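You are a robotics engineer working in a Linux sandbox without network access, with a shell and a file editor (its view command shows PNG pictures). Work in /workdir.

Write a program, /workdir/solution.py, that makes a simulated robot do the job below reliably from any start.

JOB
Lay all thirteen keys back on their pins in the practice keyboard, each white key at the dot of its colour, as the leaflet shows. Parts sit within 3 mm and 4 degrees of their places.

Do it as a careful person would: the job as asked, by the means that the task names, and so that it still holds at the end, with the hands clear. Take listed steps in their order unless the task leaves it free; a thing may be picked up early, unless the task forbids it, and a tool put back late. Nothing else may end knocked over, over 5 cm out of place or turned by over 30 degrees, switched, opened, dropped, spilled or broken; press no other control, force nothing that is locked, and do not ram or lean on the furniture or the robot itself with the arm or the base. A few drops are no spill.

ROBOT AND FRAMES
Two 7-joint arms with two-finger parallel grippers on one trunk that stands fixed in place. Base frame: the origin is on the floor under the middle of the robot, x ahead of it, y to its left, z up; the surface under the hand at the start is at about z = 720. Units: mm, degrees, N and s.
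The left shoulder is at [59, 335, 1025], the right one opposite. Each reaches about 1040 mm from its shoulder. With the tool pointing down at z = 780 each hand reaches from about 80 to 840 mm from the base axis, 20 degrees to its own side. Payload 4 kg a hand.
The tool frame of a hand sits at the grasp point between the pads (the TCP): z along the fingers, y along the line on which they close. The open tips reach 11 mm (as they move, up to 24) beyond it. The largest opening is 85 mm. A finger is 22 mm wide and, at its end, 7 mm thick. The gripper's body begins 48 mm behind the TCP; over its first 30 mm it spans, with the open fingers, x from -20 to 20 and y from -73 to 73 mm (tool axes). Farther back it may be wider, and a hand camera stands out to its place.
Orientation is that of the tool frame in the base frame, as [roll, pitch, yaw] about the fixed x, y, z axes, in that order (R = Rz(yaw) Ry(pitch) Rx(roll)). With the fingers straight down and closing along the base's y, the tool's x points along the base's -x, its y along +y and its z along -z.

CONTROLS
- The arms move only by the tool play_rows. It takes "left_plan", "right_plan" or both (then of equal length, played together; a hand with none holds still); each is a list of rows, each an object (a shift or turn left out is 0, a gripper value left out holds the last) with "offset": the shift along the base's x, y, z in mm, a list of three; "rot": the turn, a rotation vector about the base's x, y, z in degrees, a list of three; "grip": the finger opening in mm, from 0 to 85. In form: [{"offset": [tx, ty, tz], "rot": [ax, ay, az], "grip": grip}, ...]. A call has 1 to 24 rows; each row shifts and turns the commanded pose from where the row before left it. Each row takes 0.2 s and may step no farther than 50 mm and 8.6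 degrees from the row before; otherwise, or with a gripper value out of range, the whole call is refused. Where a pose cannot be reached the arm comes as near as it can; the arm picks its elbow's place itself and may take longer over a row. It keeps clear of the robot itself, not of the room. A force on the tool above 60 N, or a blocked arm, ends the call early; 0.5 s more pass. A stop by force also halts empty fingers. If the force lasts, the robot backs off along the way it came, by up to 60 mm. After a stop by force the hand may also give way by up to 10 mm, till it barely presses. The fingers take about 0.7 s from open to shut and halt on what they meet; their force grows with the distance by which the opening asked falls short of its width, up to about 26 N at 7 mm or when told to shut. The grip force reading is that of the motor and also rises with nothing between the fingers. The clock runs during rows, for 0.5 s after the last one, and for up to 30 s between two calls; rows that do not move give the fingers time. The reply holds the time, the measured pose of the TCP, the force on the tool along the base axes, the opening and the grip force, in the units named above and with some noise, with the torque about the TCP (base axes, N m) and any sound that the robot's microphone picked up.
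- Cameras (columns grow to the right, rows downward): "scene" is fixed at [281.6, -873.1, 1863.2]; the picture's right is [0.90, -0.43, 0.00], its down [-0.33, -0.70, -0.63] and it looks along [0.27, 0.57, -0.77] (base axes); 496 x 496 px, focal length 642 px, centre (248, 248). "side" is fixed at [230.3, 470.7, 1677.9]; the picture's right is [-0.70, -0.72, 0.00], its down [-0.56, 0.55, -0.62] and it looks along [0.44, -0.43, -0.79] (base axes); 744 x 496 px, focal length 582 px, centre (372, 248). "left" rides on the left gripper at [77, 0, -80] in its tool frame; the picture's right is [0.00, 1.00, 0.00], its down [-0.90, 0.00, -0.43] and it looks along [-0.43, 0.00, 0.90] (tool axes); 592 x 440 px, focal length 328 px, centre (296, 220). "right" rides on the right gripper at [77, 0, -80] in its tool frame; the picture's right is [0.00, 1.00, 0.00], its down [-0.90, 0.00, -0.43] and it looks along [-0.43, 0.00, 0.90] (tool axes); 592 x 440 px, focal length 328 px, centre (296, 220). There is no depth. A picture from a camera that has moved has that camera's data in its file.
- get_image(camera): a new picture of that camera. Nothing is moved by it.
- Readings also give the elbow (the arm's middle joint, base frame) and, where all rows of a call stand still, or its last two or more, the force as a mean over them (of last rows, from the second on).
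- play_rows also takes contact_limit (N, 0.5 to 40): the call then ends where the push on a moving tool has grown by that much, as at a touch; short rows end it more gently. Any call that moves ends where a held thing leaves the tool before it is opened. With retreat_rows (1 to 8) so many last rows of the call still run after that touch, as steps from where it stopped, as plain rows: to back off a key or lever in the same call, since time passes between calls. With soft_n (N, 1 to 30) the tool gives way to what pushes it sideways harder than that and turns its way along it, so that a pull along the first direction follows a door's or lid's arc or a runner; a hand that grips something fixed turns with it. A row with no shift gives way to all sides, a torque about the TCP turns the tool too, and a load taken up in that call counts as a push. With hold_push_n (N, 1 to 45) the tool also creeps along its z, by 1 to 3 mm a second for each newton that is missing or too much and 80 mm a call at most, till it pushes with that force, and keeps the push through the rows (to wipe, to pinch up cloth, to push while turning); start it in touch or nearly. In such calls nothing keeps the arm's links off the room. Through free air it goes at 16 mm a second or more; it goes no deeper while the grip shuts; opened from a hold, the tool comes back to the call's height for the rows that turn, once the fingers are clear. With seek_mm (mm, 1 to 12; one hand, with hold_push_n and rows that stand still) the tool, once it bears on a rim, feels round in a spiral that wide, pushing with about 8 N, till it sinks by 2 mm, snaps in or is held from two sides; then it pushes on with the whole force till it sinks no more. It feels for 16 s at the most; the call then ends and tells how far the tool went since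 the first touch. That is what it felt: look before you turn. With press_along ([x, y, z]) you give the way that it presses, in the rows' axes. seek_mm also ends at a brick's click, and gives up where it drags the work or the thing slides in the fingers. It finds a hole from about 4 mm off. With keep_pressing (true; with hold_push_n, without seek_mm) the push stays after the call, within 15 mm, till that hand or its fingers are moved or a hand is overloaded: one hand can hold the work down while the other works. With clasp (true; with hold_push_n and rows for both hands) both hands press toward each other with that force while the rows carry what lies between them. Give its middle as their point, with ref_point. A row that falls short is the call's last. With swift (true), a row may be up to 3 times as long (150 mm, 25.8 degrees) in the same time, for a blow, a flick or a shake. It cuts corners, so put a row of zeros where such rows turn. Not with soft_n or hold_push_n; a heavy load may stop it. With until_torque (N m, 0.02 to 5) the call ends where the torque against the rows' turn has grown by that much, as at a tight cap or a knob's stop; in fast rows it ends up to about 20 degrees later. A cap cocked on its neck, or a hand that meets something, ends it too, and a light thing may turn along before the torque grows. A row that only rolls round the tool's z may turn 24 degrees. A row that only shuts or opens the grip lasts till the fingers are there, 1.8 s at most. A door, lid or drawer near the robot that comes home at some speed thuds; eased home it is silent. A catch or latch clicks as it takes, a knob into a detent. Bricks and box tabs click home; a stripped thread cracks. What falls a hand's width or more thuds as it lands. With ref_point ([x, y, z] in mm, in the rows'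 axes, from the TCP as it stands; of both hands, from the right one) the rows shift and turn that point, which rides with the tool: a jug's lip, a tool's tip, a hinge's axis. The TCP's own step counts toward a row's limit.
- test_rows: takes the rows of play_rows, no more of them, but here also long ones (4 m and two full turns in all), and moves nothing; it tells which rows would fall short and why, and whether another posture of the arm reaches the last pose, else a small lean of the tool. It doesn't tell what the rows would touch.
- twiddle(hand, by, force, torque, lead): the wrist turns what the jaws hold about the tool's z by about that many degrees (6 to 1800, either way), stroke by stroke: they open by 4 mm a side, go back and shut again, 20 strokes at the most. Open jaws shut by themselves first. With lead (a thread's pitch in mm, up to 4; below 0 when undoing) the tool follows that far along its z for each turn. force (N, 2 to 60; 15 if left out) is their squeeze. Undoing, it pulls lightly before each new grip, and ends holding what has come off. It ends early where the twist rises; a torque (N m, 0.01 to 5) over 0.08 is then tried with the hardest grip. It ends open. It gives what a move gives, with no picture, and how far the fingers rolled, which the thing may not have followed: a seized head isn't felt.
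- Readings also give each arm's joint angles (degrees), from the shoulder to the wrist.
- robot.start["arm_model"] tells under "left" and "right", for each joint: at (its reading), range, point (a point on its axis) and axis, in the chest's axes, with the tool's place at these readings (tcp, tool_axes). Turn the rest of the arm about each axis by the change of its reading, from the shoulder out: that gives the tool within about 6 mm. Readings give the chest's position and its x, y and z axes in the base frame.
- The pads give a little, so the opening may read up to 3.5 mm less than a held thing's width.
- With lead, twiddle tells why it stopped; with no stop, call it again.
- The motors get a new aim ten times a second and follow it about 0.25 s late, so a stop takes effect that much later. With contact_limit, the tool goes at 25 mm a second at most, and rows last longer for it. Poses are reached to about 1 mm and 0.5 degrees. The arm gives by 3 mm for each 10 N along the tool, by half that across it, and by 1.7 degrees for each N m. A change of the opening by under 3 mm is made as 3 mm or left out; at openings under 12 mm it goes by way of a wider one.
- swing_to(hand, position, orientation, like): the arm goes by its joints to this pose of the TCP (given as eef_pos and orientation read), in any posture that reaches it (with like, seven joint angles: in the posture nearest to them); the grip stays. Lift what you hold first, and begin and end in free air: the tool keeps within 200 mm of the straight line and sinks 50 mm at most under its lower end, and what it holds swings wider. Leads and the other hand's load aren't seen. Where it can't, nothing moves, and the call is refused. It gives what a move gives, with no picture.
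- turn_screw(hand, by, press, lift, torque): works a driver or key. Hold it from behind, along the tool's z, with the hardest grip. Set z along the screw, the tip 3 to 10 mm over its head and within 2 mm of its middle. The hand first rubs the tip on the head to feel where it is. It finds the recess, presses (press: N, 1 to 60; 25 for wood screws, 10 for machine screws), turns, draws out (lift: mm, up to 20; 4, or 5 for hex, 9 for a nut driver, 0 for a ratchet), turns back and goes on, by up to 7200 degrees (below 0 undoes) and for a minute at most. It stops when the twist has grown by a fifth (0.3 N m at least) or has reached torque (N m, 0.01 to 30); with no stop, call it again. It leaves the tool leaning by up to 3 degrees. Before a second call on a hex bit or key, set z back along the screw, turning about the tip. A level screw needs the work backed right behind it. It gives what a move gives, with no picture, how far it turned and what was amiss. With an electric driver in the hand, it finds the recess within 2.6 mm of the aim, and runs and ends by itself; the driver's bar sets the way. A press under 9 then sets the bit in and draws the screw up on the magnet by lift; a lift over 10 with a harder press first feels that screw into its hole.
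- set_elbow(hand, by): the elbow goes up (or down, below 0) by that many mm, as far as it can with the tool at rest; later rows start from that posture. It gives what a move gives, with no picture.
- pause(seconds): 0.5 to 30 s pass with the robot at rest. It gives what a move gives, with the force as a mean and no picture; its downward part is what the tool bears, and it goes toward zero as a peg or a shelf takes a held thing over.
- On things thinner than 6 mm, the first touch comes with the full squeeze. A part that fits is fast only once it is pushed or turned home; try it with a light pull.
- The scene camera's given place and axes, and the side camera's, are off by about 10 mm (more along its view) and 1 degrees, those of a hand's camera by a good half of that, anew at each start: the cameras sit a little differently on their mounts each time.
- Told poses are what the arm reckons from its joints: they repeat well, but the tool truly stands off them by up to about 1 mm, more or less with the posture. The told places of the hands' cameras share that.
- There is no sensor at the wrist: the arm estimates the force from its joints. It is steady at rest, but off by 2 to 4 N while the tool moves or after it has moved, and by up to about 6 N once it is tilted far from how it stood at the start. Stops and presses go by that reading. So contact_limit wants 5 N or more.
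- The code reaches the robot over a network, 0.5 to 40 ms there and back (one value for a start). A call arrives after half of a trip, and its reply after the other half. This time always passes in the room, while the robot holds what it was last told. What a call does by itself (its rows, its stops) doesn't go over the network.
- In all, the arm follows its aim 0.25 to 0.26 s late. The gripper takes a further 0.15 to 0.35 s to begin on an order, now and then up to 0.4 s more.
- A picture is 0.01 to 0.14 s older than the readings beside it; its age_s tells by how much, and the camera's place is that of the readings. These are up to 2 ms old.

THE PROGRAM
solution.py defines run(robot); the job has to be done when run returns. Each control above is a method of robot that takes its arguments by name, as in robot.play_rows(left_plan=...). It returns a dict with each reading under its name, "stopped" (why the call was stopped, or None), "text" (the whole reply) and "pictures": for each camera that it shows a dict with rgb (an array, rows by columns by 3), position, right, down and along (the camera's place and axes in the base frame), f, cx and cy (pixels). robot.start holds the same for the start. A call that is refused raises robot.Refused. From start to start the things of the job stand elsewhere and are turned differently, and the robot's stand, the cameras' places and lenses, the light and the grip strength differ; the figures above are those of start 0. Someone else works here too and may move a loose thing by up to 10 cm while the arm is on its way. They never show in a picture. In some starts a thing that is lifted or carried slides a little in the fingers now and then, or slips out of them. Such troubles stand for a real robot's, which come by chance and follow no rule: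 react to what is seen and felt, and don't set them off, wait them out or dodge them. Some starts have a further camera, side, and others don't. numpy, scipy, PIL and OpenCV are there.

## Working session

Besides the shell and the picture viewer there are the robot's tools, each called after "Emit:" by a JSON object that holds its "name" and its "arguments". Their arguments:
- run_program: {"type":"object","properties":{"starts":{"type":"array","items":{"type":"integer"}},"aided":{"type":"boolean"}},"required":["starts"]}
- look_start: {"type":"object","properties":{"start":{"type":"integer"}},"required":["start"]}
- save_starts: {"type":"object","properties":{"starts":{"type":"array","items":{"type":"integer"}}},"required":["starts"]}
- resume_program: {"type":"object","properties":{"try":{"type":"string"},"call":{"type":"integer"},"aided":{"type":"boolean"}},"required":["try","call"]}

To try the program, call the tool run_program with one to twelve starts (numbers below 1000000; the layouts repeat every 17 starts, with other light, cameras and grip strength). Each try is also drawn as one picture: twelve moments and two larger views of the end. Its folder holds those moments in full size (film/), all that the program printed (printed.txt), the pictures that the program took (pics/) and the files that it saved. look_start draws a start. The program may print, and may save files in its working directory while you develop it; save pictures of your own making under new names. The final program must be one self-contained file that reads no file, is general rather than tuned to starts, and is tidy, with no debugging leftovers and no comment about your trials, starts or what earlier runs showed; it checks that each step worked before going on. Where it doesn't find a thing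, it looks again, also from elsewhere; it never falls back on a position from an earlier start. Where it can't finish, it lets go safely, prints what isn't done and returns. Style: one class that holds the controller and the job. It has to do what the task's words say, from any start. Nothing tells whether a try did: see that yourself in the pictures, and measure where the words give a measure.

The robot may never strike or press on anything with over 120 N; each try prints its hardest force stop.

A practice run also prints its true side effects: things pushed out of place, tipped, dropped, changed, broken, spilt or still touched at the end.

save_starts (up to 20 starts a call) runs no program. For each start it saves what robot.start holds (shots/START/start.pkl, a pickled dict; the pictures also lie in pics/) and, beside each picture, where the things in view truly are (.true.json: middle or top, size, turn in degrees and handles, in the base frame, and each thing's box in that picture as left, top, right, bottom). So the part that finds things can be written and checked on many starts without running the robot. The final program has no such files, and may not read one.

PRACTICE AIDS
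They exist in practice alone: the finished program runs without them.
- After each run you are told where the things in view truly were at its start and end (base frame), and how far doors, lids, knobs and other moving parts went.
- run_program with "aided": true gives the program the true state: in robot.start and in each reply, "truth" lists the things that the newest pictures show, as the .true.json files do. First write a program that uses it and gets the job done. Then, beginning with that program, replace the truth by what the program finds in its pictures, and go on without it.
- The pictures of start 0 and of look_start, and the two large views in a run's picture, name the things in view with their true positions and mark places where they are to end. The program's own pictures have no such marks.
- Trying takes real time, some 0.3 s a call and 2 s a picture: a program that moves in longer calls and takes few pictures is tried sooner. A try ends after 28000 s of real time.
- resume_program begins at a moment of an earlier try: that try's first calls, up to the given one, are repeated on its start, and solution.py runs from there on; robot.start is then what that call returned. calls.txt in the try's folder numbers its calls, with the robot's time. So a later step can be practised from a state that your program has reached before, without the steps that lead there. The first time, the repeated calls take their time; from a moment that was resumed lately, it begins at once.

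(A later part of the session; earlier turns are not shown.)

```bash
cd /workdir && cat src/b_vision.py
```

```text
# ---------------------------------------------------------------- pictures

def camera_pose(picture):
    u, _, v = np.linalg.svd(np.array([picture[axis] for axis in ("right", "down", "along")]).T)
    matrix = np.eye(4)
    matrix[:3, :3], matrix[:3, 3] = u @ v, picture["position"]
    return matrix


def make_view(picture, camera, cover=()):
    """A picture with its camera's pose, its colour gradients, and the things that cover parts of it."""
    rgb = np.asarray(picture["rgb"], np.float32)
    smooth = cv2.GaussianBlur(rgb, (0, 0), 0.8)
    gain = 150 / (cv2.GaussianBlur(rgb.mean(2), (0, 0), 4) + 40)[..., None]
    return Record(rgb=smooth, camera=camera, cover=list(cover), f=picture["f"],
                  centre=np.array([picture["cx"], picture["cy"]]) - 0.5,
                  du=np.gradient(smooth, axis=1) * gain, dv=np.gradient(smooth, axis=0) * gain)


def project(view, points):
    local = carried(inverse(view.camera), points)
    return local[..., :2] / np.maximum(local[..., 2:], 1.0) * view.f + view.centre


def to_level(view, points, z):
    """Where the lines of sight through the points meet the level z."""
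    eye = view.camera[:3, 3]
    return eye + (points - eye) * (z - eye[2]) / (points[..., 2:] - eye[2])


def read(image, pixels):
    """The image's values at the pixels, an array of any shape with (column, row) last."""
    grid = np.asarray(pixels, np.float32)
    grid = grid.reshape(-1, grid.shape[-2], 2)
    if not grid.size:
        return np.zeros((*pixels.shape[:-1], 3))
    return cv2.remap(image, grid, None, cv2.INTER_LINEAR).reshape(*pixels.shape[:-1], -1)


def in_sight(view, points, things=()):
    """Which points lie in the picture and behind none of the things."""
    pixels = project(view, points)
    clear = np.all((pixels > 4) & (pixels < np.array(view.rgb.shape[1::-1]) - 5), axis=-1)
    for other in (*view.cover, *things):
        into = inverse(other.pose)
        eye, ends = carried(into, view.camera[:3, 3]), carried(into, points[clear])
        rays = ends - eye + 1e-6
        cuts = (other.shape.boxes[None] - eye) / rays[:, None, None]
        enter, leave = cuts.min(2).max(2), cuts.max(2).min(2)
        short = 1 - 1 / np.linalg.norm(rays, axis=1, keepdims=True)
        clear[clear] = ~np.any((enter < leave) & (enter < short) & (leave > 0), axis=1)
    return clear


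def edges_in_sight(view, item, others=()):
    """The item's edge samples that the view should show, with their normals in the picture."""
    shape = item.shape
    eye = carried(inverse(item.pose), view.camera[:3, 3])
    backed = np.sum((eye - shape.points) * shape.inward, axis=1) < -3
    outside = carried(item.pose, shape.points - 0.7 * shape.inward + (0, 0, 0.3))
    keep = in_sight(view, outside, (item, *others)) & ~(shape.outline & backed)
    points, inward = shape.points[keep], shape.inward[keep]
    pixels, along, into = (project(view, carried(item.pose, points + shift))
                           for shift in (0, np.cross(inward, (0, 0, 1)), inward))
    normals = unit((along - pixels)[:, ::-1] * (1, -1))
    normals *= np.sign(np.sum(normals * (into - pixels), axis=1))[:, None]
    return Record(points=points, pixels=pixels, normals=normals, contrast=shape.contrast[keep],
                  share=keep.mean())


def edge_strength(view, edges, pixels):
    """The expected colour step at pixels[sample, try], in grey levels per pixel."""
    slope = (read(view.du, pixels) * edges.normals[:, None, :1]
             + read(view.dv, pixels) * edges.normals[:, None, 1:])
    return np.sum(slope * edges.contrast[:, None], axis=-1)


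def agreement(view, edges, pixels):
    """From about 0 where the picture has no such edges to 1 where it has them all."""
    return np.clip(edge_strength(view, edges, pixels) / 6, -1, 1).sum(0) / max(len(pixels), 1)


def pixel_rates(view, where, points):
    """How the points' pixels move with each of the six steps of their pose."""
    pixels = project(view, carried(where, points))
    moved = [project(view, carried(nudged(where, step), points)) for step in 0.01 * np.eye(6)]
    return (np.stack(moved, 1) - pixels[:, None]) / 0.01


def best_of(view, item, steps, others=()):
    """The item at that one of the steps from its pose at which its edges agree best with the view."""
    edges = edges_in_sight(view, item, others)
    rates = pixel_rates(view, item.pose, edges.points)
    scores = np.concatenate([agreement(view, edges, edges.pixels[:, None] + part @ rates)
                             for part in np.array_split(steps, len(steps) // 2000 + 1)])
    return thing(item.shape, nudged(item.pose, steps[scores.argmax()]))


def level_steps(shift, turn, gap=1.0):
    return lattice(span(shift, gap), span(shift, gap), [0], [0], [0], span(turn, gap / 2))


def match_edges(view, item, reach, others=()):
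    """Seeks each edge sample across its edge, within reach pixels."""
    edges = edges_in_sight(view, item, others)
    offsets = span(reach, 0.5)
    strength = edge_strength(view, edges, edges.pixels[:, None] + offsets[:, None] * edges.normals[:, None])
    peak = np.argmax(strength * np.exp(-0.5 * (offsets / reach) ** 2), axis=1).clip(2, len(offsets) - 3)
    before, top, after = (strength[np.arange(len(peak)), peak + k] for k in (-2, 0, 2))
    crest = (top > 1.5) & (top >= before) & (top >= after)
    offset = offsets[peak] + 0.5 * (after - before) / np.maximum(2 * top - before - after, 1e-6)
    edges.found = edges.pixels + np.where(crest, offset, 0)[:, None] * edges.normals
    edges.weight = np.sqrt(np.clip(top / 10, 0, 1)) * crest
    return edges


def misses(view, where, edges):
    """How far, in pixels, the edges of a thing at that pose lie off those that were found."""
    return np.sum((project(view, carried(where, edges.points)) - edges.found) * edges.normals, axis=1)


def fit(view, item, spread, others=()):
    """Fits the item's pose to the view. The spread tells how far each of its six steps may be off."""
    step, stiffness = np.zeros(6), np.diag(np.asarray(spread, float) ** -2)
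    for reach, softness in ((4, 1.5), (3, 1.0), (2.5, 0.6), (2.5, 0.5)):
        edges = match_edges(view, thing(item.shape, nudged(item.pose, step)), reach, others)
        rates = np.sum(pixel_rates(view, nudged(item.pose, step), edges.points) * edges.normals[:, None], 2)
        for _ in range(3):
            miss = misses(view, nudged(item.pose, step), edges)
            weighted = rates.T * (edges.weight / 0.7) ** 2 / (1 + (miss / softness) ** 2)
            step -= np.linalg.solve(weighted @ rates + stiffness, weighted @ miss + stiffness @ step)
    result = thing(item.shape, nudged(item.pose, step))
    edges = edges_in_sight(view, result, others)
    result.share, result.count = edges.share, len(edges.points)
    result.score = agreement(view, edges, edges.pixels[:, None])[0]
    return result


ON_TABLE = (8, 8, 0.01, 0.01, 0.01, 4)


def plan_view(view, z, middle, half, gap):
    """The picture laid on the level z round a point: its colours, where they are valid, and the points."""
    xs, ys = middle[0] + span(half, gap), middle[1] + span(half, gap)
    points = lattice(xs, ys, [z]).reshape(len(xs), len(ys), 3)
    coarse = in_sight(view, points[::4, ::4].reshape(-1, 3)).reshape(points[::4, ::4].shape[:2])
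    valid = ndimage.binary_erosion(coarse).repeat(4, 0).repeat(4, 1)[:len(xs), :len(ys)]
    return read(view.rgb, project(view, points)), valid, points


def colour_at(view, item, points):
    """The mean colour at those of the item's points that are in sight, if most of them are."""
    points = carried(item.pose, points)
    clear = in_sight(view, points)
    return read(view.rgb, project(view, points[clear])).mean(0) + 1 if clear.mean() > 0.5 else None


def hue(colour):
    return bearing((2 * colour[0] - colour[1] - colour[2], 3 ** 0.5 * (colour[1] - colour[2])))


def top_matches(view, key):
    """Whether the key's top is as black, or as white, as it should be beside its wooden lever."""
    black = key.shape.kind == BLACK
    wood = colour_at(view, key, lattice(np.arange(16, key.shape.guide - 8, 6), [-2, 2], [LEVER_TOP]))
    top = colour_at(view, key, lattice(np.arange(-96, -36, 6), [-1.5, 1.5], [EBONY_TOP]) if black
                    else lattice(np.arange(-86, -16, 6), [-2, 2], [IVORY_TOP]))
    if wood is None or top is None or wood[2] > 0.93 * wood[1] or wood[1] < 0.7 * wood[0]:
        return False
    if black:
        return top.mean() < 0.5 * wood.mean()
    return top[2] / top[0] > 1.12 * wood[2] / wood[0] and top.mean() > 0.85 * wood.mean()


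def dot_error(view, key):
    """By how many degrees the hue of a white key's dot differs from its kind's, or None if unseen."""
    disc = lattice(span(6, 1.5), span(6, 1.5), [0])
    dot = colour_at(view, key, disc[np.linalg.norm(disc, axis=1) < 6.5] + (-119, key.shape.head_y, IVORY_TOP))
    ivory = colour_at(view, key, lattice([-104, -99], key.shape.head_y + span(6, 3), [IVORY_TOP]))
    if dot is None or ivory is None:
        return None
    return abs(wrapped(hue(dot / ivory) - hue(DOT_COLOURS[WHITES.index(key.shape.kind)])))


def dark_spots(view, z):
    """Small dark spots, such as the keys' slots, as points on the level z."""
    eye, along = view.camera[:3, 3], view.camera[:3, 2]
    rgb, valid, points = plan_view(view, z, to_level(view, eye + along, z), min(eye[2] - z + 60, 420), 1.0)
    light = np.log(rgb.mean(2) + 15)
    pit = cv2.GaussianBlur(cv2.morphologyEx(light, cv2.MORPH_BLACKHAT, np.ones((11, 11))), (0, 0), 2.0)
    peaks = (pit == ndimage.maximum_filter(pit, 9)) & (pit > 0.2) & valid
    return points[peaks][np.argsort(-pit[peaks])[:250]]


def find_upright_keys(view, table, others=()):
    """The keys that stand on the table with both slots, and a white key's dot, in the view."""
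    spots = dark_spots(view, table + 23)
    buttons, guides = to_level(view, spots, table + BUTTON_TOP), to_level(view, spots, table + LEVER_TOP)
    lines = (guides[None] - buttons[:, None])[..., :2]
    found = []
    for kinds in ([BLACK], WHITES):
        shape = KEYS[kinds[0]]
        for i, j in np.argwhere(np.abs(np.linalg.norm(lines, axis=2) - shape.guide) < 4):
            where = pose(*buttons[i, :2], table, bearing(lines[i, j]))
            if not top_matches(view, thing(shape, where)):
                continue
            for kind in kinds:
                error = 0 if kind == BLACK else dot_error(view, thing(KEYS[kind], where))
                if error is not None and error < 28:
                    key = fit(view, thing(KEYS[kind], where), ON_TABLE, others)
                    key.merit = key.score - error / 150
                    if key.score > 0.75 and key.share > 0.4:
                        found.append(key)
    return distinct(found)


def middle(item):
    return carried(item.pose, (item.shape.boxes[:, 0].min(0) + item.shape.boxes[:, 1].max(0)) / 2)


def spine(key, gap=5.0):
    return carried(key.pose, lattice(np.arange(key.shape.front, key.shape.tail, gap), [0], [9]))


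def distinct(keys):
    """The best of those sightings that cannot be of different keys."""
    kept = []
    for key in sorted(keys, key=lambda key: -key.merit):
        if all((key.shape.kind == BLACK or key.shape is not other.shape) and
               np.sum(np.linalg.norm(spine(key)[:, None] - spine(other), axis=2).min(1) < 8) < 8
               for other in kept):
            kept.append(key)
    return kept


def find_frame(view, table, around, half, gap, seated=()):
    """A rough pose of the frame from its felts and its brown wood, and how well they match."""
    rgb, valid, points = plan_view(view, table + 22, around, half + 200, gap)
    red, green, blue = np.moveaxis(np.log(rgb + 12), -1, 0)
    maps = [np.clip((np.minimum(green - red, green - blue + 0.2) + 0.1) / 0.25, 0, 1),
            np.clip((red - green - 0.35) / 0.4, 0, 1),
            np.clip((red - green - 0.2) / 0.2, 0, 1)]
    maps = [(values * valid).astype(np.float32) for values in maps]
    steps = span(200, gap)
    offsets = lattice(steps, steps, [0]).reshape(len(steps), len(steps), 3)
    free = PIN_Y[max(seated)] - 9 if seated else 96
    best = (-1, None)
    for yaw in np.arange(0, 360, 0.75 * gap):
        x, y, _ = np.moveaxis(carried(pose(yaw=-yaw), offsets), -1, 0)
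        bare = (y > -96) & (y < free)
        lawn, rails = (x > -107) & (x < -44), ((x > 19) & (x < 54)) | ((x > 109) & (x < 135))
        wood = (np.abs(x) < 144) & (np.abs(y) < 110) & ((np.abs(y) > 96) | (x < -117) | (bare & ~lawn))
        near = (np.abs(x) < 160) & (np.abs(y) < 126)
        masks = [2.0 * (bare & lawn), 2.0 * (bare & rails), 1.0 * wood]
        against = [0.5 * (near & ~lawn), 0.5 * (near & ~rails), 1.0 * (near & ~wood)]
        scores = sum(cv2.filter2D(values, -1, mask - other, borderType=cv2.BORDER_CONSTANT)
                     for values, mask, other in zip(maps, masks, against)) / np.sum(masks)
        peak = np.unravel_index(scores.argmax(), scores.shape)
        if scores[peak] > best[0]:
            best = (scores[peak], pose(*points[peak][:2], table, yaw))
    return best
```

```bash
cd /workdir && cat src/c_job.py && cat src/dev.py
```

```text
# ---------------------------------------------------------------- grasps

def hand_pose(tip, heading, lean):
    """The tool with its fingertips at tip, its camera towards heading, its fingers leaning that way."""
    return pose(*tip, heading, -lean, 180) @ pose(z=-FINGER_TIP)


def fingertip(tool):
    return carried(tool, (0, 0, FINGER_TIP))


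def finger_skin(opening):
    """Points on the outside of both fingers and their links, in the tool's axes."""
    inner, across = opening / 2, np.linspace(-FINGER_HALF, FINGER_HALF, 9)
    sides, back = [-FINGER_HALF, FINGER_HALF], FINGER_TIP - np.arange(3, 42, 3)
    one = np.vstack([lattice(across, inner + np.array([0, 4, 8]), [FINGER_TIP]),
                     lattice(sides, inner + np.array([0, 4, 8]), back),
                     lattice(across, inner + np.array([11, 15]), [FINGER_TIP - 5]),
                     lattice(sides, inner + np.array([11, 15]), back[1:]),
                     lattice(sides, inner + np.array([19, 23]), back[6:]),
                     lattice([-18, 0, 18], np.arange(inner, 72, 5), [FINGER_TIP - 52])])
    return np.vstack([one, one * (1, -1, 1)])


def lift_to_clear(points, things, margin):
    """How far the points must rise to stand above all boxes of the things (below 0: their room)."""
    lift = -100.0
    for other in things:
        local, boxes = carried(inverse(other.pose), points)[:, None], other.shape.boxes
        over = np.all((local[..., :2] > boxes[:, 0, :2] - margin) & (local[..., :2] < boxes[:, 1, :2] + margin), 2)
        lift = max(lift, np.max(boxes[:, 1, 2] - local[..., 2], where=over, initial=lift))
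    return lift


def key_grasps(shape):
    """The ways to hold a key by the sides of its lever with one of its slots in the camera's sight."""
    grasps = []
    for x, lean, way, low in product(range(-60, int(shape.guide) - 18, 4), range(0, 46, 5), (1, -1), (6, 10)):
        if any(12 < way * (slot_x - x) < 70 + lean for slot_x in (0, shape.guide)):
            tip = (x, 0, low + FINGER_HALF * np.sin(np.radians(lean)))
            cost = 0.08 * abs(x - 15) + 0.1 * abs(lean - 15) + 1.6 * (low - 6) + 2 * (way < 0)
            grasps.append((hand_pose(tip, 90 - 90 * way, lean), cost))
    return Record(tools=np.array([tool for tool, _ in grasps]), costs=np.array([cost for _, cost in grasps]))


GRASPS = {kind: key_grasps(shape) for kind, shape in KEYS.items()}


def about(shape, point):
    """The same shape with its origin moved to the point."""
    return Record(**{**vars(shape), "boxes": shape.boxes - point, "points": shape.points - point})


class KeyboardJob:
    """Moves the arms, keeps track of the frame and the keys, and lays the keys one by one."""

    CARRY = PIN_TOP + 22             # a carried key's underside above the table
    HOVER = PIN_TOP + 8              # the same, right over its pins
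    FULL_REACH = 724                 # from the shoulder to the wrist
    TOUCH = 8                        # N

    def __init__(self, robot):
        self.robot = robot
        self.reading = robot.start
        self.table = 720.0
        self.arms = {hand: self.read_arm(hand) for hand in HANDS}
        self.frame = None
        self.seated = []
        self.loose = []
        self.rests = []
        self.drops = {}

    # ------------------------------------------------------------ the arms

    def read_arm(self, hand):
        start = self.robot.start
        model = start["arm_model"][hand]
        joints = np.array(model["point"])
        shoulder = np.array([*joints[0, :2], joints[1, 2]])
        tool = self.measured(hand)
        return Record(shoulder=shoulder @ np.array(start["chest axes"]) + start["chest position"],
                      upper=np.linalg.norm(joints[3] - joints[1]), fore=np.linalg.norm(joints[5] - joints[3]),
                      wrist=np.linalg.norm(model["tcp"] - joints[5]), sense=np.sign(model["axis"][0][2]),
                      mount=inverse(tool) @ camera_pose(start["pictures"][hand]), mount_error=None,
                      aim=tool, parked=False, held=None)

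    def measured(self, hand):
        roll, pitch, yaw = self.reading[f"{hand}_orientation"]
        return pose(*self.reading[f"{hand}_eef_pos"], yaw, pitch, roll)

    def opening(self, hand):
        return self.reading[f"{hand}_gripper_width"]

    def wrist_offset(self, hand, tools):
        """From the shoulder to the wrist, for one pose of the tool or many."""
        arm = self.arms[hand]
        return tools[..., :3, 3] - arm.wrist * tools[..., :3, 2] - arm.shoulder

    def twist(self, hand, tools):
        """How far the hand's camera side is turned away from the arm's own direction."""
        return wrapped(bearing(tools[..., :2, 0].T) - bearing(self.wrist_offset(hand, tools).T))

    def strain(self, hand, tools):
        """A cost for poses near the end of the arm's reach or of its wrist's turn; endless beyond."""
        reach = np.linalg.norm(self.wrist_offset(hand, tools), axis=-1)
        twist = np.abs(self.twist(hand, tools))
        cost = 0.15 * np.maximum(reach - 690, 0) + 0.05 * np.maximum(340 - reach, 0) + 0.1 * np.maximum(twist - 140, 0)
        return np.where((reach < self.FULL_REACH) & (reach > 290) & (twist < 176), cost, np.inf)

    def posture(self, hand, tool):
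        """The joint angles that reach the pose with the elbow up."""
        arm, offset = self.arms[hand], self.wrist_offset(hand, tool)
        reach = min(np.linalg.norm(offset), self.FULL_REACH)
        inner = np.arccos((arm.upper ** 2 + reach ** 2 - arm.fore ** 2) / (2 * arm.upper * reach))
        bend = np.degrees(np.arccos((reach ** 2 - arm.upper ** 2 - arm.fore ** 2) / (2 * arm.upper * arm.fore)))
        swing, lift = bearing(offset), np.degrees(np.arccos(unit(offset)[2]) - inner)
        rest = (inverse(pose(yaw=swing, pitch=lift + bend)) @ tool @ pose(yaw=180))[:3, :3]
        roll, flex, spin = Rotation.from_matrix(rest).as_euler("ZYZ", degrees=True)
        if abs(roll) > 90:
            roll, flex, spin = wrapped(roll + 180), -flex, wrapped(spin + 180)
        return [float(angle) for angle in
                (arm.sense * swing, lift, 0, bend, -arm.sense * roll, flex, -arm.sense * spin)]

    def path(self, hand, start, goal, pace):
        """Poses one row apart. The wrist goes straight and turns the way that its joint allows."""
        arm = self.arms[hand]
        wrists = self.wrist_offset(hand, np.array([start, goal]))
        turn = (self.twist(hand, goal) - self.twist(hand, start) + wrapped(bearing(wrists[1]) - bearing(wrists[0])))
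        tilt = step_between(start, pose(yaw=-turn) @ goal) * (0, 0, 0, 1, 1, 1)
        angle = abs(turn) + np.linalg.norm(tilt)
        if np.linalg.norm(step_between(start, goal)[3:]) < 10:
            turn, tilt = 0, step_between(start, goal) * (0, 0, 0, 1, 1, 1)
            angle = np.linalg.norm(tilt)
        lever = arm.wrist * np.radians(np.linalg.norm(tilt) + abs(turn) * np.linalg.norm(start[:2, 2]))
        length = np.linalg.norm(goal[:3, 3] - start[:3, 3]) + (lever if angle > 10 else 0)
        count = int(max(length / pace, angle / 7)) + 1
        poses = []
        for share in np.arange(1, count + 1) / count:
            tool = pose(yaw=share * turn) @ nudged(start, share * tilt)
            tool[:3, 3] = arm.shoulder + wrists[0] + share * (wrists[1] - wrists[0]) + arm.wrist * tool[:3, 2]
            poses.append(at_height(tool, start[2, 3] + share * (goal[2, 3] - start[2, 3])))
        return poses

    @staticmethod
    def rows(poses):
        return [{"offset": (after[:3, 3] - before[:3, 3]).tolist(),
                 "rot": Rotation.from_matrix(after[:3, :3] @ before[:3, :3].T).as_rotvec(degrees=True).tolist()}
                for before, after in zip(poses, poses[1:])]

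    def move(self, hand, *goals, pace=40, grip=None, feel=False):
        """Goes through the goals, and tells whether it got to the last. With feel, a touch stops it."""
        arm = self.arms[hand]
        arm.parked = False
        poses = [arm.aim]
        for goal in goals:
            poses += self.path(hand, poses[-1], goal, 5 if feel else pace)
        poses += poses[-1:] * 2
        rows = self.rows(poses)
        if grip is not None:
            rows[0]["grip"] = float(grip)
        limit = {"contact_limit": self.TOUCH} if feel else {}
        for first in range(0, len(rows), 24):
            self.reading = self.robot.play_rows(**{f"{hand}_plan": rows[first:first + 24]}, **limit)
            arm.aim = poses[min(first + 24, len(rows))]
            miss = step_between(arm.aim, self.measured(hand))
            if self.reading["stopped"] or np.linalg.norm(miss[:3]) > 6 or np.linalg.norm(miss[3:]) > 3:
                arm.aim = self.measured(hand)
                return False
            arm.aim = nudged(arm.aim, 0.25 * miss)
        return True

    def grip(self, hand, opening):
        self.reading = self.robot.play_rows(**{f"{hand}_plan": [{"grip": float(opening)}, {}, {}]})

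    def swing(self, hand, tool):
        """Takes the arm to the pose by its joints, with the elbow up."""
        angles = Rotation.from_matrix(tool[:3, :3]).as_euler("xyz", degrees=True)
        try:
            self.reading = self.robot.swing_to(hand=hand, position=tool[:3, 3].tolist(),
                                               orientation=angles.tolist(), like=self.posture(hand, tool))
        except self.robot.Refused:
            return False
        self.arms[hand].aim = self.measured(hand)
        return not self.reading["stopped"]

    def nearer(self, hand, tool, reach=695):
        """The pose, drawn back towards the shoulder as far as the arm needs."""
        offset, tool = self.wrist_offset(hand, tool), tool.copy()
        room = np.sqrt(max(reach ** 2 - offset[2] ** 2, 1))
        tool[:2, 3] -= unit(offset[:2]) * max(np.linalg.norm(offset[:2]) - room, 0)
        return tool

    def cramped(self, hand):
        """Whether the elbow or the wrist has wandered far from the posture for this pose."""
        angles = self.reading[f"{hand}_joint angles"]
        return abs(angles[2]) > 55 or abs(angles[4]) > 120

    def travel(self, hand, goal, grip=None):
        """Takes the empty hand up, over everything on the table, and down to the goal."""
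        self.park(HANDS[1 - HANDS.index(hand)])
        arm = self.arms[hand]
        safe = self.table + PIN_TOP + 70
        for _ in range(2):
            rise, sink = (at_height(tool, max(tool[2, 3], safe)) for tool in (arm.aim, goal))
            if self.move(hand, self.nearer(hand, rise, self.FULL_REACH), sink, goal, grip=grip) and not self.cramped(hand):
                return True
            self.move(hand, self.nearer(hand, at_height(arm.aim, max(arm.aim[2, 3], safe + 60)), 650))
            self.swing(hand, self.nearer(hand, at_height(goal, max(goal[2, 3], safe + 60)), 650))
        return self.move(hand, goal, grip=grip)

    def park(self, hand):
        """Takes a hand out of the way, to its own side."""
        arm = self.arms[hand]
        if arm.parked:
            return
        side = np.sign(arm.shoulder[1])
        home = hand_pose((400, 440 * side, self.table + 260), 15 * side, 10)
        up = self.nearer(hand, at_height(arm.aim, max(arm.aim[2, 3], self.table + 200)), self.FULL_REACH)
        if abs(self.twist(hand, arm.aim)) > 90 or not self.move(hand, up, home) or self.cramped(hand):
            self.move(hand, up)
            self.swing(hand, home)
        arm.parked = True

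    # ------------------------------------------------------------ looking

    def look(self, hand):
        arm = self.arms[hand]
        picture = self.robot.get_image(camera=hand)["pictures"][hand]
        told = camera_pose(picture)
        tool = told @ inverse(arm.mount)
        known = arm.mount_error is not None
        view = make_view(picture, nudged(told, arm.mount_error) if known else told,
                         [thing(gripper_shape(self.opening(hand), 1.5 if known else 8), tool)])
        view.tool = tool
        return view

    def view_of(self, hand, point, height, lean=25, turn=0):
        """Looks at a point of the table with open jaws, from that height or as near to it as the arm gets."""
        arm = self.arms[hand]
        heading = bearing(point[:2] - arm.shoulder[:2]) + turn
        tool = hand_pose((0, 0, 0), heading, lean)
        camera = tool @ arm.mount
        tool[:3, 3] += (*point[:2], self.table) + camera[:3, 2] * height / camera[2, 2] - camera[:3, 3]
        self.travel(hand, self.nearer(hand, tool), grip=85)
        return self.look(hand)

    def hands_for(self, point):
        """The hands that can work at the frame, the nearest to the point first."""
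        def distance(hand, to):
            return np.linalg.norm(to[:2] - self.arms[hand].shoulder[:2])

        frame = point if self.frame is None else self.frame[:3, 3]
        nearest = min(HANDS, key=lambda hand: distance(hand, frame))
        able = [hand for hand in HANDS if hand == nearest or distance(hand, frame) < 850]
        return sorted(able, key=lambda hand: distance(hand, point))

    def keyboard(self):
        return thing(frame_shape(self.seated), self.frame)

    def frame_in(self, view, guess, shift, spread=ON_TABLE, others=()):
        """The frame's pose in the view, sought within shift of the guess, or None."""
        frame = thing(frame_shape(self.seated), guess)
        frame = best_of(view, frame, level_steps(shift, shift / 3, max(1.0, shift / 8)), others)
        frame = fit(view, frame, spread, others)
        return frame.pose if frame.score > 0.6 and frame.count >= 25 else None

    def locate_frame(self, hand, near):
        """Looks for the frame from above the place given, wherever in the picture it may lie."""
        known = self.arms[hand].mount_error is not None
        for _ in range(2):
            view = self.view_of(hand, near, 380)
            score, rough = find_frame(view, self.table, near, 260, 4, self.seated)
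            for turn in (0, 180):
                found = self.frame_in(view, rough @ pose(yaw=turn), 12, ON_TABLE if known else (8, 8, 8, 1, 1, 4))
                if found is not None:
                    self.frame = pose(*found[:2, 3], self.table, bearing(found[:2, 0]))
                    return True
            if score < 0.15 or np.linalg.norm(rough[:2, 3] - near[:2]) < 40:
                break
            near = rough[:3, 3]
        return False

    def seek_frame(self):
        """Finds the frame from the hints of all cameras, else by a sweep round the robot."""
        hints = []
        for name in self.robot.start["pictures"]:
            picture = self.robot.get_image(camera=name)["pictures"][name]
            hints.append(find_frame(make_view(picture, camera_pose(picture)), self.table, (450, 0), 750, 8, self.seated))
        places = [where[:3, 3] for score, where in sorted(hints, key=lambda hint: -hint[0]) if score > 0.2]
        places += [carried(pose(yaw=angle), (680, 0, 0)) for angle in (0, -25, 25, -50, 50)]
< truncated lines 292-297 >
...truly sits on its mount, from five views of the frame."""
        arm, shape = self.arms[hand], frame_shape(self.seated)
        for _ in range(3):
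            sights = []
            for height, lean, turn in ((290, 25, 0), (235, 25, 35), (205, 45, 0), (235, 25, -35), (235, 8, 0)):
                view = self.view_of(hand, self.frame[:3, 3], height, lean, turn)
                found = self.frame_in(view, self.frame, 20, (8, 8, 8, 1, 1, 4))
                if found is not None:
                    sights.append((view, view.camera, match_edges(view, thing(shape, found), 2.5)))

            def errors(values):
                frame = nudged(self.frame, (*values[6:9], 0, 0, values[9]))
                parts = [values / (6, 6, 6, 0.7, 0.7, 0.7, 20, 20, 3, 5)]
                for view, told, edges in sights:
                    view.camera = nudged(told, values[:6])
                    parts.append(misses(view, frame, edges) * edges.weight)
                return np.concatenate(parts)

            if len(sights) >= 4:
                values = optimize.least_squares(errors, np.zeros(10)).x
                values = optimize.least_squares(errors, values, loss="cauchy", f_scale=0.5).x
                if np.percentile(np.abs(errors(values)), 80) < 0.8:
                    arm.mount_error = values[:6]
                    self.frame = nudged(self.frame, (*values[6:9], 0, 0, values[9]))
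                    self.table = self.frame[2, 3]
                    return True
            if not self.locate_frame(hand, self.frame[:3, 3]):
                break
        return False

    def ready(self, hand):
        return self.arms[hand].mount_error is not None or self.calibrate(hand)

    def note_keys(self, view):
        """Enters the loose keys that the view shows, in place of older sightings of them."""
        keys = find_upright_keys(view, self.table, [self.keyboard()])
        done = [KINDS[place] for place in self.seated if KINDS[place] != BLACK]
        for key in keys:
            on_frame = np.all(np.abs(carried(inverse(self.frame), middle(key))[:2]) < (144, 110))
            if not on_frame and key.shape.kind not in done:
                key.merit += 1
                self.loose = distinct([*self.loose, key])
                key.merit -= 1

    def survey(self):
        """Looks over the table on both sides of the frame, further out until all loose keys are found."""
        self.loose = []
        centre = self.frame[:3, 3]
        askew = (bearing(self.frame[:2, 0]) - bearing(centre) + 45) % 90 - 45
        axes = pose(*centre, bearing(centre) + (askew if abs(askew) < 20 else 0))
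        for ahead, aside in ((30, 250), (30, 470), (30, -250), (30, -430), (0, 0), (170, -430), (170, -220),
                             (170, 220), (170, 470), (40, 600), (-80, 400), (-80, -350)):
            point = carried(axes, (ahead, aside, 0))
            hand = self.hands_for(point)[0]
            if self.ready(hand):
                self.note_keys(self.view_of(hand, point, 370, 28 if ahead < 100 else 35))
            if len(self.loose) + len(self.seated) >= len(NOTES):
                break
        self.rests += [key.pose for key in self.loose]

    def choose_key(self, place):
        """The loose key for a place. Black keys keep their order from left to right, to cross least."""
        keys = sorted((key for key in self.loose if key.shape.kind == KINDS[place]),
                      key=lambda key: bearing(middle(key)))
        if not keys:
            return None
        rightwards = bearing(carried(self.frame, (0, -1, 0))) < bearing(self.frame[:2, 3])
        return keys[-1] if rightwards else keys[0]

    # ------------------------------------------------------------ planning

    def drop_height(self, place, grasp):
        """How far above its seat a key held so must be let go, for the fingers to clear their neighbours."""
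        skin = carried(seat(place) @ grasp, finger_skin(2 * KEYS[KINDS[place]].half + 6))
        return max(lift_to_clear(skin, [thing(frame_shape(range(place)), np.eye(4))], 2.0) + 1.5, 1.0)

    def seating_costs(self, place, hand):
        """For each grasp of the key, what it costs to lay it on its pins with that hand."""
        grasps = GRASPS[KINDS[place]]
        if place not in self.drops:
            frame, skin = [thing(frame_shape(range(place)), np.eye(4))], finger_skin(2 * KEYS[KINDS[place]].half + 6)
            self.drops[place] = np.array([max(lift_to_clear(carried(seat(place) @ tool, skin), frame, 2.0) + 1.5, 1.0)
                                          for tool in grasps.tools])
        drops = self.drops[place]
        hover = at_height(self.frame @ seat(place), self.table + self.CARRY)
        return np.where(drops < 24, drops + 2 * np.maximum(drops - 16, 0), np.inf) + self.strain(hand, hover @ grasps.tools)

    def plan_pick(self, key, onward):
        """The best hand, grasp and opening to take the key, given each hand's costs of what follows."""
        grasps = GRASPS[key.shape.kind]
        around = [self.keyboard(), *(other for other in self.loose if other is not key)]
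        options = []
        for hand, costs in onward.items():
            costs = costs + grasps.costs + self.strain(hand, raised(key.pose, self.CARRY) @ grasps.tools)
            options += [(costs[i], hand, i) for i in np.flatnonzero(np.isfinite(costs))]
        for play in (12, 6):
            skin = finger_skin(2 * key.shape.half + play)
            for cost, hand, i in sorted(options):
                if lift_to_clear(carried(key.pose @ grasps.tools[i], skin), around, 1.5) < -1:
                    return Record(cost=cost, hand=hand, grasp=grasps.tools[i], opening=2 * key.shape.half + play)
        return None

    # ------------------------------------------------------------ handling a key

    def pick(self, key, plan):
        """Takes a key from the table. A last look on the way down tells whether it still lies there."""
        hand, arm = plan.hand, self.arms[plan.hand]
        if not self.travel(hand, raised(key.pose @ plan.grasp, self.CARRY + 10), grip=plan.opening):
            return False
        view = self.look(hand)
        around = [self.keyboard(), *(other for other in self.loose if other is not key)]
        seen = fit(view, best_of(view, key, level_steps(5, 2), around), ON_TABLE, around)
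        if seen.score < 0.75 or seen.count < 25:
            return False
        key.pose = seen.pose
        tool = key.pose @ plan.grasp
        if not (self.move(hand, raised(tool, 36), pace=25) and self.move(hand, tool, feel=True)):
            self.move(hand, raised(arm.aim, self.CARRY))
            return False
        self.grip(hand, 0)
        if abs(self.opening(hand) - 2 * key.shape.half + 0.5) > 2:
            self.grip(hand, plan.opening)
            self.move(hand, raised(arm.aim, self.CARRY))
            return False
        x, _, z, _, pitch, _ = step_between(tool, self.measured(hand))
        arm.held = thing(key.shape, inverse(nudged(plan.grasp, (x, 0, z, 0, pitch, 0))))
        self.loose.remove(key)
        return self.move(hand, raised(tool, self.CARRY), pace=20)

    def check_hold(self, hand, view):
        """Measures how the key sits in the fingers. Returns its shift and tilt since last time, or None."""
        held = self.arms[hand].held
        pinch = carried(inverse(held.pose), (0, 0, FINGER_TIP - 6))
        before = thing(about(held.shape, pinch), view.tool @ held.pose @ pose(*pinch))
        seen = fit(view, before, (1.5, 0.7, 0.5, 0.2, 0.3, 0.5))
        if seen.score < 0.8:
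            slides = lattice(span(20, 1), [-1, 0, 1], span(8, 2), [0], span(12, 2), [0])
            seen = fit(view, best_of(view, before, slides), (2, 0.7, 2, 0.2, 2, 0.5))
        if seen.score < 0.7:
            return None
        held.pose = inverse(view.tool) @ seen.pose @ pose(*-pinch)
        return step_between(before.pose, seen.pose)

    def lay(self, hand, place):
        """Lowers the held key over its two pins and lets it go."""
        arm = self.arms[hand]

        def over(height):
            return at_height(self.frame @ seat(place), self.table + height) @ inverse(arm.held.pose)

        if not self.move(hand, over(self.CARRY), pace=30):
            return False
        for _ in range(3):
            view = self.look(hand)
            if self.check_hold(hand, view) is None:
                return False
            key = thing(arm.held.shape, view.tool @ arm.held.pose)
            found = self.frame_in(view, self.frame, 3, (1, 1, 0.01, 0.01, 0.01, 0.3), [key])
            if found is None:
                return False
            self.frame = found
            drop = self.drop_height(place, inverse(arm.held.pose))
            self.move(hand, over(self.HOVER), pace=10)
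            self.move(hand, over(RAIL_TOP + drop), feel=True)
            change = self.check_hold(hand, self.look(hand))
            high = self.measured(hand)[2, 3] - over(RAIL_TOP + drop)[2, 3]
            if change is not None and high < 4:
                self.grip(hand, 2 * arm.held.shape.half + 6)
                arm.held = None
                self.move(hand, raised(arm.aim, 50), pace=15)
                return True
            self.move(hand, over(self.CARRY), pace=10)
        return False

    def seat_error(self, view, place):
        """How a key's pose differs from its seat, or None if it is not seen there."""
        nominal = thing(KEYS[KINDS[place]], self.frame @ seat(place))
        around = [thing(frame_shape([other for other in self.seated if other != place]), self.frame)]
        seen = fit(view, nominal, (0.7, 0.7, 2, 0.5, 1.5, 0.7), around)
        return step_between(nominal.pose, seen.pose) if seen.score > 0.7 else None

    def fill(self, place):
        """Lays the key of one place, and tells whether it sits there."""
        for _ in range(6):
            key = self.choose_key(place)
            if key is None:
                self.survey()
                continue
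            hands = [hand for hand in self.hands_for(middle(key)) if self.ready(hand)]
            plan = self.plan_pick(key, {hand: self.seating_costs(place, hand) for hand in hands})
            if plan is None:
                return False
            if not self.pick(key, plan):
                if self.opening(plan.hand) > 5 and self.arms[plan.hand].held:
                    return False
                self.survey()
                continue
            if not self.lay(plan.hand, place):
                return False
            self.seated.append(place)
            view = self.view_of(plan.hand, self.frame[:3, 3], 290)
            found = self.frame_in(view, self.frame, 4)
            if found is not None:
                self.frame = found
            return self.seat_error(view, place) is not None
        return False

    def run(self):
        for hand in HANDS:
            self.park(hand)
        if self.seek_frame():
            for place in range(len(NOTES)):
                if not self.fill(place):
                    break
        for hand in HANDS:
            self.park(hand)
        print("Not laid:", [note for place, note in enumerate(NOTES) if place not in self.seated])


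def run(robot):
    KeyboardJob(robot).run()

# ---- development logging (not part of the final program)
import pickle as _pk, functools as _ft, time as _time
np.set_printoptions(precision=2, suppress=True, linewidth=170)
def _fmt(v):
    if isinstance(v, np.ndarray) and v.shape == (4, 4):
        e = Rotation.from_matrix(v[:3, :3]).as_euler('xyz', degrees=True)
        return '<%.1f %.1f %.1f|%.1f %.1f %.1f>' % (*v[:3, 3], *e)
    if isinstance(v, Record):
        if hasattr(v, 'rgb'): return 'view%s' % getattr(v, 'n', '')
        if hasattr(v, 'grasp'): return 'plan(%s c=%.1f tip=%s %s)' % (v.hand, v.cost, fingertip(v.grasp).round(0), _fmt(v.grasp).split('|')[1])
        if hasattr(v, 'shape'): return '%s%s%s' % (getattr(v.shape, 'kind', 'frame'), _fmt(v.pose), ' s=%.2f n=%d' % (v.score, v.count) if hasattr(v, 'count') else '')
    if isinstance(v, dict): return '{}'
    if isinstance(v, (list, tuple)): return '[' + ' '.join(_fmt(x) for x in v[:3]) + ']'
    if isinstance(v, (float, np.floating)): return '%.2f' % v
    return str(v)
class _Rec:
    def __init__(s, r): s.r = r; s.start = r.start; s.Refused = r.Refused; s.n = 0; s.log = []; s.truth = None
    def __getattr__(s, name):
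        def call(**kw):
            try: out = getattr(s.r, name)(**kw)
            except s.Refused as e:
                print('   REFUSED', name, e); s.log.append((name, kw, None)); raise
            s.n += 1; s.log.append((name, kw, out))
            if out.get('stopped'): print('   STOP #%d' % s.n, out['stopped'][:110])
            for l in out['text'].split('\n'):
                if any(w in l.lower() for w in ('sound', 'heard', 'thud', 'click', 'microph')): print('   SOUND #%d' % s.n, l[:150])
            return out
        return call
_last = {}
_fit0 = fit
def fit(*a, **k):
    _last['fit'] = r = _fit0(*a, **k); return r
def _wrap(name, extra=None, only_false=False):
    if not hasattr(KeyboardJob, name): return
    f = getattr(KeyboardJob, name)
    @_ft.wraps(f)
    def g(self, *a, **k):
        r = f(self, *a, **k)
        if only_false and r: return r
        print('#%d t%.0f %s(%s) -> %s %s' % (self.robot.n, self.reading['time'], name, ', '.join(_fmt(x) for x in a[:2]), _fmt(r), extra(self, a, r) if extra else ''))
        return r
    setattr(KeyboardJob, name, g)
_sc = lambda s, a, r: 's=%.2f n=%d' % (_last['fit'].score, _last['fit'].count)
_look0 = KeyboardJob.look
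def _look(self, hand):
    v = _look0(self, hand); v.n = self.robot.n; return v
KeyboardJob.look = _look
_wrap('move', lambda s, a, r: 'at %s q=%s F=%s' % (_fmt(s.measured(a[0])), s.reading[a[0] + '_joint angles'], s.reading[a[0] + '_ft_force']), True)
_wrap('swing'); _wrap('locate_frame', lambda s, a, r: _fmt(s.frame)); _wrap('frame_in', _sc)
_wrap('calibrate', lambda s, a, r: '%s %s' % (s.arms[a[0]].mount_error, _fmt(s.frame)))
_wrap('survey', lambda s, a, r: ' '.join('%s(%.0f,%.0f,%.0f)' % (k.shape.kind, *middle(k)[:2], bearing(k.pose[:2, 0])) for k in s.loose))
_wrap('plan_pick'); _wrap('pick', lambda s, a, r: _sc(s, a, r) + ' w=%.1f q=%s' % (s.opening(a[1].hand), s.reading[a[1].hand + '_joint angles']))
_wrap('check_hold', lambda s, a, r: _sc(s, a, r) + ' w=%.1f F=%s' % (s.opening(a[0]), s.reading[a[0] + '_ft_force']))
_wrap('drop_height'); _wrap('lay'); _wrap('seat_error', _sc); _wrap('fill')
for _n in EXTRA: _wrap(_n)
def run(robot):
    rec = _Rec(robot); t0 = _time.time()
    try: KeyboardJob(rec).run()
    finally:
        print('real %.0f s, cpu %.0f s' % (_time.time() - t0, _time.process_time()))
        if not hasattr(robot, 'replay'):
            for _, _, out in rec.log:
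                for p in (out or {}).get('pictures', {}).values(): p['rgb'] = cv2.imencode('.png', np.ascontiguousarray(p['rgb']))[1]
            _pk.dump((rec.start, rec.log), open('log.pkl', 'wb'))
```

Emit:
{"name": "run_program", "arguments": {"starts": [0]}}

```text
start 0: the program crashed; ended at 228 s after 107 calls; force stops 0; side effects: pk key1 is still touched; picture: runs/007_start0/film.png
truly, at the start (base frame, mm): keyboard frame middle [653.0, -43.0, 750.0], turned -96.0 degrees; white key middle [755.0, 334.0, 734.0], turned -92.0 degrees; black key middle [721.0, 146.0, 735.0], turned -94.0 degrees; white key middle [675.0, -375.0, 734.0], turned -94.0 degrees; black key middle [743.0, -276.0, 735.0], turned -95.0 degrees; white key middle [664.0, 99.0, 734.0], turned -96.0 degrees; white key middle [665.0, -467.0, 734.0], turned -104.0 degrees; black key middle [769.0, 470.0, 735.0], turned -122.0 degrees; white key middle [697.0, 256.0, 734.0], turned -94.0 degrees; black key middle [706.0, 298.0, 735.0], turned -95.0 degrees; white key middle [723.0, -224.0, 734.0], turned -96.0 degrees; black key middle [672.0, -409.0, 735.0], turned -95.0 degrees; white key middle [646.0, 200.0, 734.0], turned -90.0 degrees; white key middle [679.0, -315.0, 734.0], turned -92.0 degrees
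truly, at the end (base frame, mm): keyboard frame middle [653.0, -43.0, 750.0], turned -96.0 degrees; white key middle [755.0, 334.0, 734.0], turned -92.0 degrees; black key middle [721.0, 146.0, 735.0], turned -94.0 degrees; white key middle [675.0, -375.0, 734.0], turned -94.0 degrees; black key middle [743.0, -276.0, 735.0], turned -95.0 degrees; white key middle [664.0, 99.0, 734.0], turned -96.0 degrees; white key middle [665.0, -467.0, 734.0], turned -104.0 degrees; black key middle [769.0, 470.0, 735.0], turned -122.0 degrees; white key middle [697.0, 256.0, 734.0], turned -94.0 degrees; black key middle [706.0, 298.0, 735.0], turned -95.0 degrees; white key middle [723.0, -224.0, 734.0], turned -96.0 degrees; black key middle [672.0, -409.0, 735.0], turned -95.0 degrees; white key middle [646.0, 200.0, 734.0], turned -90.0 degrees; white key middle [679.0, -315.0, 734.0], turned -92.0 degrees; small cask middle [817.0, 573.0, 732.0], turned -95.0 degrees; white dinghy middle [604.0, 540.0, 728.0], turned -95.0 degrees
view62, <651.8 -45.9 719.3|0.0 0.0 -6.2>) -> None s=0.55 n=266
#65 t138 swing(right, <618.6 -40.4 909.3|180.0 -25.0 -9.4>) -> True 
#67 t139 frame_in(view67, <651.8 -45.9 719.3|0.0 0.0 -6.2>) -> <649.6 -43.2 725.3|-0.5 -0.3 -6.2> s=0.92 n=267
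#69 t142 frame_in(view69, <651.8 -45.9 719.3|0.0 0.0 -6.2>) -> <650.2 -44.4 723.0|-1.1 0.2 -5.8> s=0.68 n=315
#71 t145 frame_in(view71, <651.8 -49.9 719.3|0.0 0.0 -6.0>) -> <651.5 -46.1 725.3|-0.2 -0.3 -6.2> s=0.90 n=400
#71 t145 locate_frame(right, [651.78 -45.91 719.3 ]) -> True <651.5 -46.1 719.3|0.0 0.0 -6.2>
#71 t145 calibrate(right) -> False None <651.5 -46.1 719.3|0.0 0.0 -6.2>
#73 t148 frame_in(view73, <651.5 -46.1 719.3|0.0 0.0 -6.2>) -> <650.5 -45.6 725.3|-0.4 -0.5 -6.2> s=0.88 n=350
#75 t151 frame_in(view75, <651.5 -46.1 719.3|0.0 0.0 -6.2>) -> None s=0.46 n=308
#77 t154 frame_in(view77, <651.5 -46.1 719.3|0.0 0.0 -6.2>) -> <648.9 -46.0 723.6|-0.3 -0.7 -6.4> s=0.73 n=267
#79 t157 frame_in(view79, <651.5 -46.1 719.3|0.0 0.0 -6.2>) -> <649.8 -42.8 725.6|-0.5 -0.3 -6.2> s=0.91 n=268
#81 t160 frame_in(view81, <651.5 -46.1 719.3|0.0 0.0 -6.2>) -> <650.3 -44.6 722.7|-1.1 0.2 -5.8> s=0.66 n=316
#81 t160 calibrate(right) -> True [ 2.89 -5.12  3.98 -0.34 -0.66  0.07] <653.5 -43.9 721.2|0.0 0.0 -6.3>
#101 t213 survey() -> None black(673,-410,-5) black(768,471,-32) black(706,299,-5) black(744,-277,-5) low C(755,334,-2) A(724,-224,-6) G(697,257,-4) E(665,101,-5) D(676,-375,-4) black(721,148,-4) F(666,-467,-14) B(648,201,-0)
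#101 t213 plan_pick(low C<769.2 338.3 719.3|-0.0 -0.0 -1.9> s=1.00 n=115, {}) -> plan(left c=3.3 tip=[44.  0.  9.] 180.0 -15.0 0.0>) 
real 299 s, cpu 36 s
Traceback (most recent call last):
  File "solution.py", line 1048, in run
    try: KeyboardJob(rec).run()
         ~~~~~~~~~~~~~~~~~~~~^^
  File "solution.py", line 980, in run
    if not self.fill(place):
           ~~~~~~~~~^^^^^^^
  File "solution.py", line 1028, in g
    r = f(self, *a, **k)
  File "solution.py", line 960, in fill
    if not self.pick(key, plan):
           ~~~~~~~~~^^^^^^^^^^^
  File "solution.py", line 1028, in g
    r = f(self, *a, **k)
  File "solution.py", line 894, in pick
    self.loose.remove(key)
    ~~~~~~~~~~~~~~~~~^^^^^
ValueError: operands could not be broadcast together with shapes (3,2,3) (4,2,3)
```

```bash
cd /workdir && cut -c1-230 runs/007_start0/printed.txt | head -60; sed -n '/def seek_frame/,/def calibrate/p' src/c_job.py; ls runs/007_start0 runs/007_start0/pics | head -30
```

```text
#2 t9 swing(left, <396.1 438.9 1003.1|180.0 -10.0 15.0>) -> True 
#4 t18 swing(right, <396.1 -438.9 1003.1|180.0 -10.0 -15.0>) -> True 
#10 t26 frame_in(view10, <654.0 -44.0 720.0|0.0 0.0 -6.0>) -> <651.7 -45.8 725.6|-0.1 -0.3 -6.2> s=0.89 n=405
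#10 t26 locate_frame(right, [650. -24. 720.]) -> True <651.7 -45.8 720.0|0.0 0.0 -6.2>
#13 t36 frame_in(view13, <651.7 -45.8 720.0|0.0 0.0 -6.2>) -> <653.4 -47.1 721.2|-0.3 0.6 -5.6> s=0.90 n=364
#15 t39 frame_in(view15, <651.7 -45.8 720.0|0.0 0.0 -6.2>) -> <656.3 -45.3 721.3|-0.5 0.3 -5.7> s=0.90 n=295
#17 t42 frame_in(view17, <651.7 -45.8 720.0|0.0 0.0 -6.2>) -> <653.7 -46.0 722.2|-0.3 0.5 -5.9> s=0.83 n=273
#20 t51 swing(left, <638.5 -16.0 910.0|180.0 -25.0 -67.4>) -> True 
#22 t52 frame_in(view22, <651.7 -45.8 720.0|0.0 0.0 -6.2>) -> <651.0 -47.3 721.0|0.0 0.7 -5.7> s=0.85 n=304
#24 t56 frame_in(view24, <651.7 -45.8 720.0|0.0 0.0 -6.2>) -> <654.3 -47.3 720.2|-0.2 0.5 -5.5> s=0.87 n=326
#24 t56 calibrate(left) -> True [-0.91  5.62  1.94  0.42 -0.52  0.15] <652.3 -42.3 719.3|0.0 0.0 -5.8>
#31 t75 frame_in(view31, <652.3 -42.3 719.3|0.0 0.0 -5.8>) -> <650.6 -45.4 725.4|-0.4 -0.4 -6.2> s=0.89 n=354
#33 t78 frame_in(view33, <652.3 -42.3 719.3|0.0 0.0 -5.8>) -> None s=0.51 n=302
#35 t81 frame_in(view35, <652.3 -42.3 719.3|0.0 0.0 -5.8>) -> None s=0.57 n=271
#37 t84 frame_in(view37, <652.3 -42.3 719.3|0.0 0.0 -5.8>) -> <651.2 -42.1 721.6|-1.0 -2.0 -6.4> s=0.65 n=296
#39 t87 frame_in(view39, <652.3 -42.3 719.3|0.0 0.0 -5.8>) -> None s=0.52 n=320
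#41 t89 frame_in(view41, <652.3 -46.3 719.3|0.0 0.0 -6.0>) -> <651.7 -45.8 725.4|-0.2 -0.3 -6.2> s=0.90 n=402
#41 t89 locate_frame(right, [652.33 -42.33 719.3 ]) -> True <651.7 -45.8 719.3|0.0 0.0 -6.2>
#43 t92 frame_in(view43, <651.7 -45.8 719.3|0.0 0.0 -6.2>) -> <650.7 -45.7 725.7|-0.4 -0.5 -6.2> s=0.88 n=352
#45 t95 frame_in(view45, <651.7 -45.8 719.3|0.0 0.0 -6.2>) -> None s=0.49 n=306
#47 t98 frame_in(view47, <651.7 -45.8 719.3|0.0 0.0 -6.2>) -> None s=0.56 n=272
#49 t102 frame_in(view49, <651.7 -45.8 719.3|0.0 0.0 -6.2>) -> <649.6 -43.1 725.4|-0.5 -0.2 -6.2> s=0.92 n=267
#52 t116 swing(right, <658.8 -42.4 909.3|180.0 -8.0 25.7>) -> True 
#54 t118 frame_in(view54, <651.7 -45.8 719.3|0.0 0.0 -6.2>) -> <650.2 -44.1 722.6|-1.1 0.3 -5.7> s=0.65 n=317
#56 t121 frame_in(view56, <651.7 -49.8 719.3|0.0 0.0 -6.0>) -> <651.8 -45.9 725.3|-0.2 -0.3 -6.2> s=0.90 n=402
#56 t121 locate_frame(right, [651.69 -45.85 719.3 ]) -> True <651.8 -45.9 719.3|0.0 0.0 -6.2>
#58 t124 frame_in(view58, <651.8 -45.9 719.3|0.0 0.0 -6.2>) -> <650.5 -45.6 725.3|-0.4 -0.5 -6.2> s=0.88 n=348
#60 t126 frame_in(view60, <651.8 -45.9 719.3|0.0 0.0 -6.2>) -> None s=0.50 n=306
#62 t129 frame_in(view62, <651.8 -45.9 719.3|0.0 0.0 -6.2>) -> None s=0.55 n=266
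#65 t138 swing(right, <618.6 -40.4 909.3|180.0 -25.0 -9.4>) -> True 
#67 t139 frame_in(view67, <651.8 -45.9 719.3|0.0 0.0 -6.2>) -> <649.6 -43.2 725.3|-0.5 -0.3 -6.2> s=0.92 n=267
#69 t142 frame_in(view69, <651.8 -45.9 719.3|0.0 0.0 -6.2>) -> <650.2 -44.4 723.0|-1.1 0.2 -5.8> s=0.68 n=315
#71 t145 frame_in(view71, <651.8 -49.9 719.3|0.0 0.0 -6.0>) -> <651.5 -46.1 725.3|-0.2 -0.3 -6.2> s=0.90 n=400
#71 t145 locate_frame(right, [651.78 -45.91 719.3 ]) -> True <651.5 -46.1 719.3|0.0 0.0 -6.2>
#71 t145 calibrate(right) -> False None <651.5 -46.1 719.3|0.0 0.0 -6.2>
#73 t148 frame_in(view73, <651.5 -46.1 719.3|0.0 0.0 -6.2>) -> <650.5 -45.6 725.3|-0.4 -0.5 -6.2> s=0.88 n=350
#75 t151 frame_in(view75, <651.5 -46.1 719.3|0.0 0.0 -6.2>) -> None s=0.46 n=308
#77 t154 frame_in(view77, <651.5 -46.1 719.3|0.0 0.0 -6.2>) -> <648.9 -46.0 723.6|-0.3 -0.7 -6.4> s=0.73 n=267
#79 t157 frame_in(view79, <651.5 -46.1 719.3|0.0 0.0 -6.2>) -> <649.8 -42.8 725.6|-0.5 -0.3 -6.2> s=0.91 n=268
#81 t160 frame_in(view81, <651.5 -46.1 719.3|0.0 0.0 -6.2>) -> <650.3 -44.6 722.7|-1.1 0.2 -5.8> s=0.66 n=316
#81 t160 calibrate(right) -> True [ 2.89 -5.12  3.98 -0.34 -0.66  0.07] <653.5 -43.9 721.2|0.0 0.0 -6.3>
#101 t213 survey() -> None black(673,-410,-5) black(768,471,-32) black(706,299,-5) black(744,-277,-5) low C(755,334,-2) A(724,-224,-6) G(697,257,-4) E(665,101,-5) D(676,-375,-4) black(721,148,-4) F(666,-467,-14) B(648,201,-0)
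#101 t213 plan_pick(low C<769.2 338.3 719.3|-0.0 -0.0 -1.9> s=1.00 n=115, {}) -> plan(left c=3.3 tip=[44.  0.  9.] 180.0 -15.0 0.0>) 
real 299 s, cpu 36 s
Traceback (most recent call last):
  File "solution.py", line 1048, in run
    try: KeyboardJob(rec).run()
         ~~~~~~~~~~~~~~~~~~~~^^
  File "solution.py", line 980, in run
    if not self.fill(place):
           ~~~~~~~~~^^^^^^^
  File "solution.py", line 1028, in g
    r = f(self, *a, **k)
  File "solution.py", line 960, in fill
    if not self.pick(key, plan):
           ~~~~~~~~~^^^^^^^^^^^

    def calibrate(self, hand):
runs/007_start0:
calls.txt
film
film.png
pics
printed.txt
solution.py

runs/007_start0/pics:
000_left.json
000_left.png
000_right.json
000_right.png
000_scene.json
000_scene.png
000_side.json
000_side.png
007_scene.json
007_scene.png
008_right.json
008_right.png
009_left.json
009_left.png
010_side.json
010_side.png
013_right.json
013_right.png
017_left.json
017_left.png
020_left.json
```

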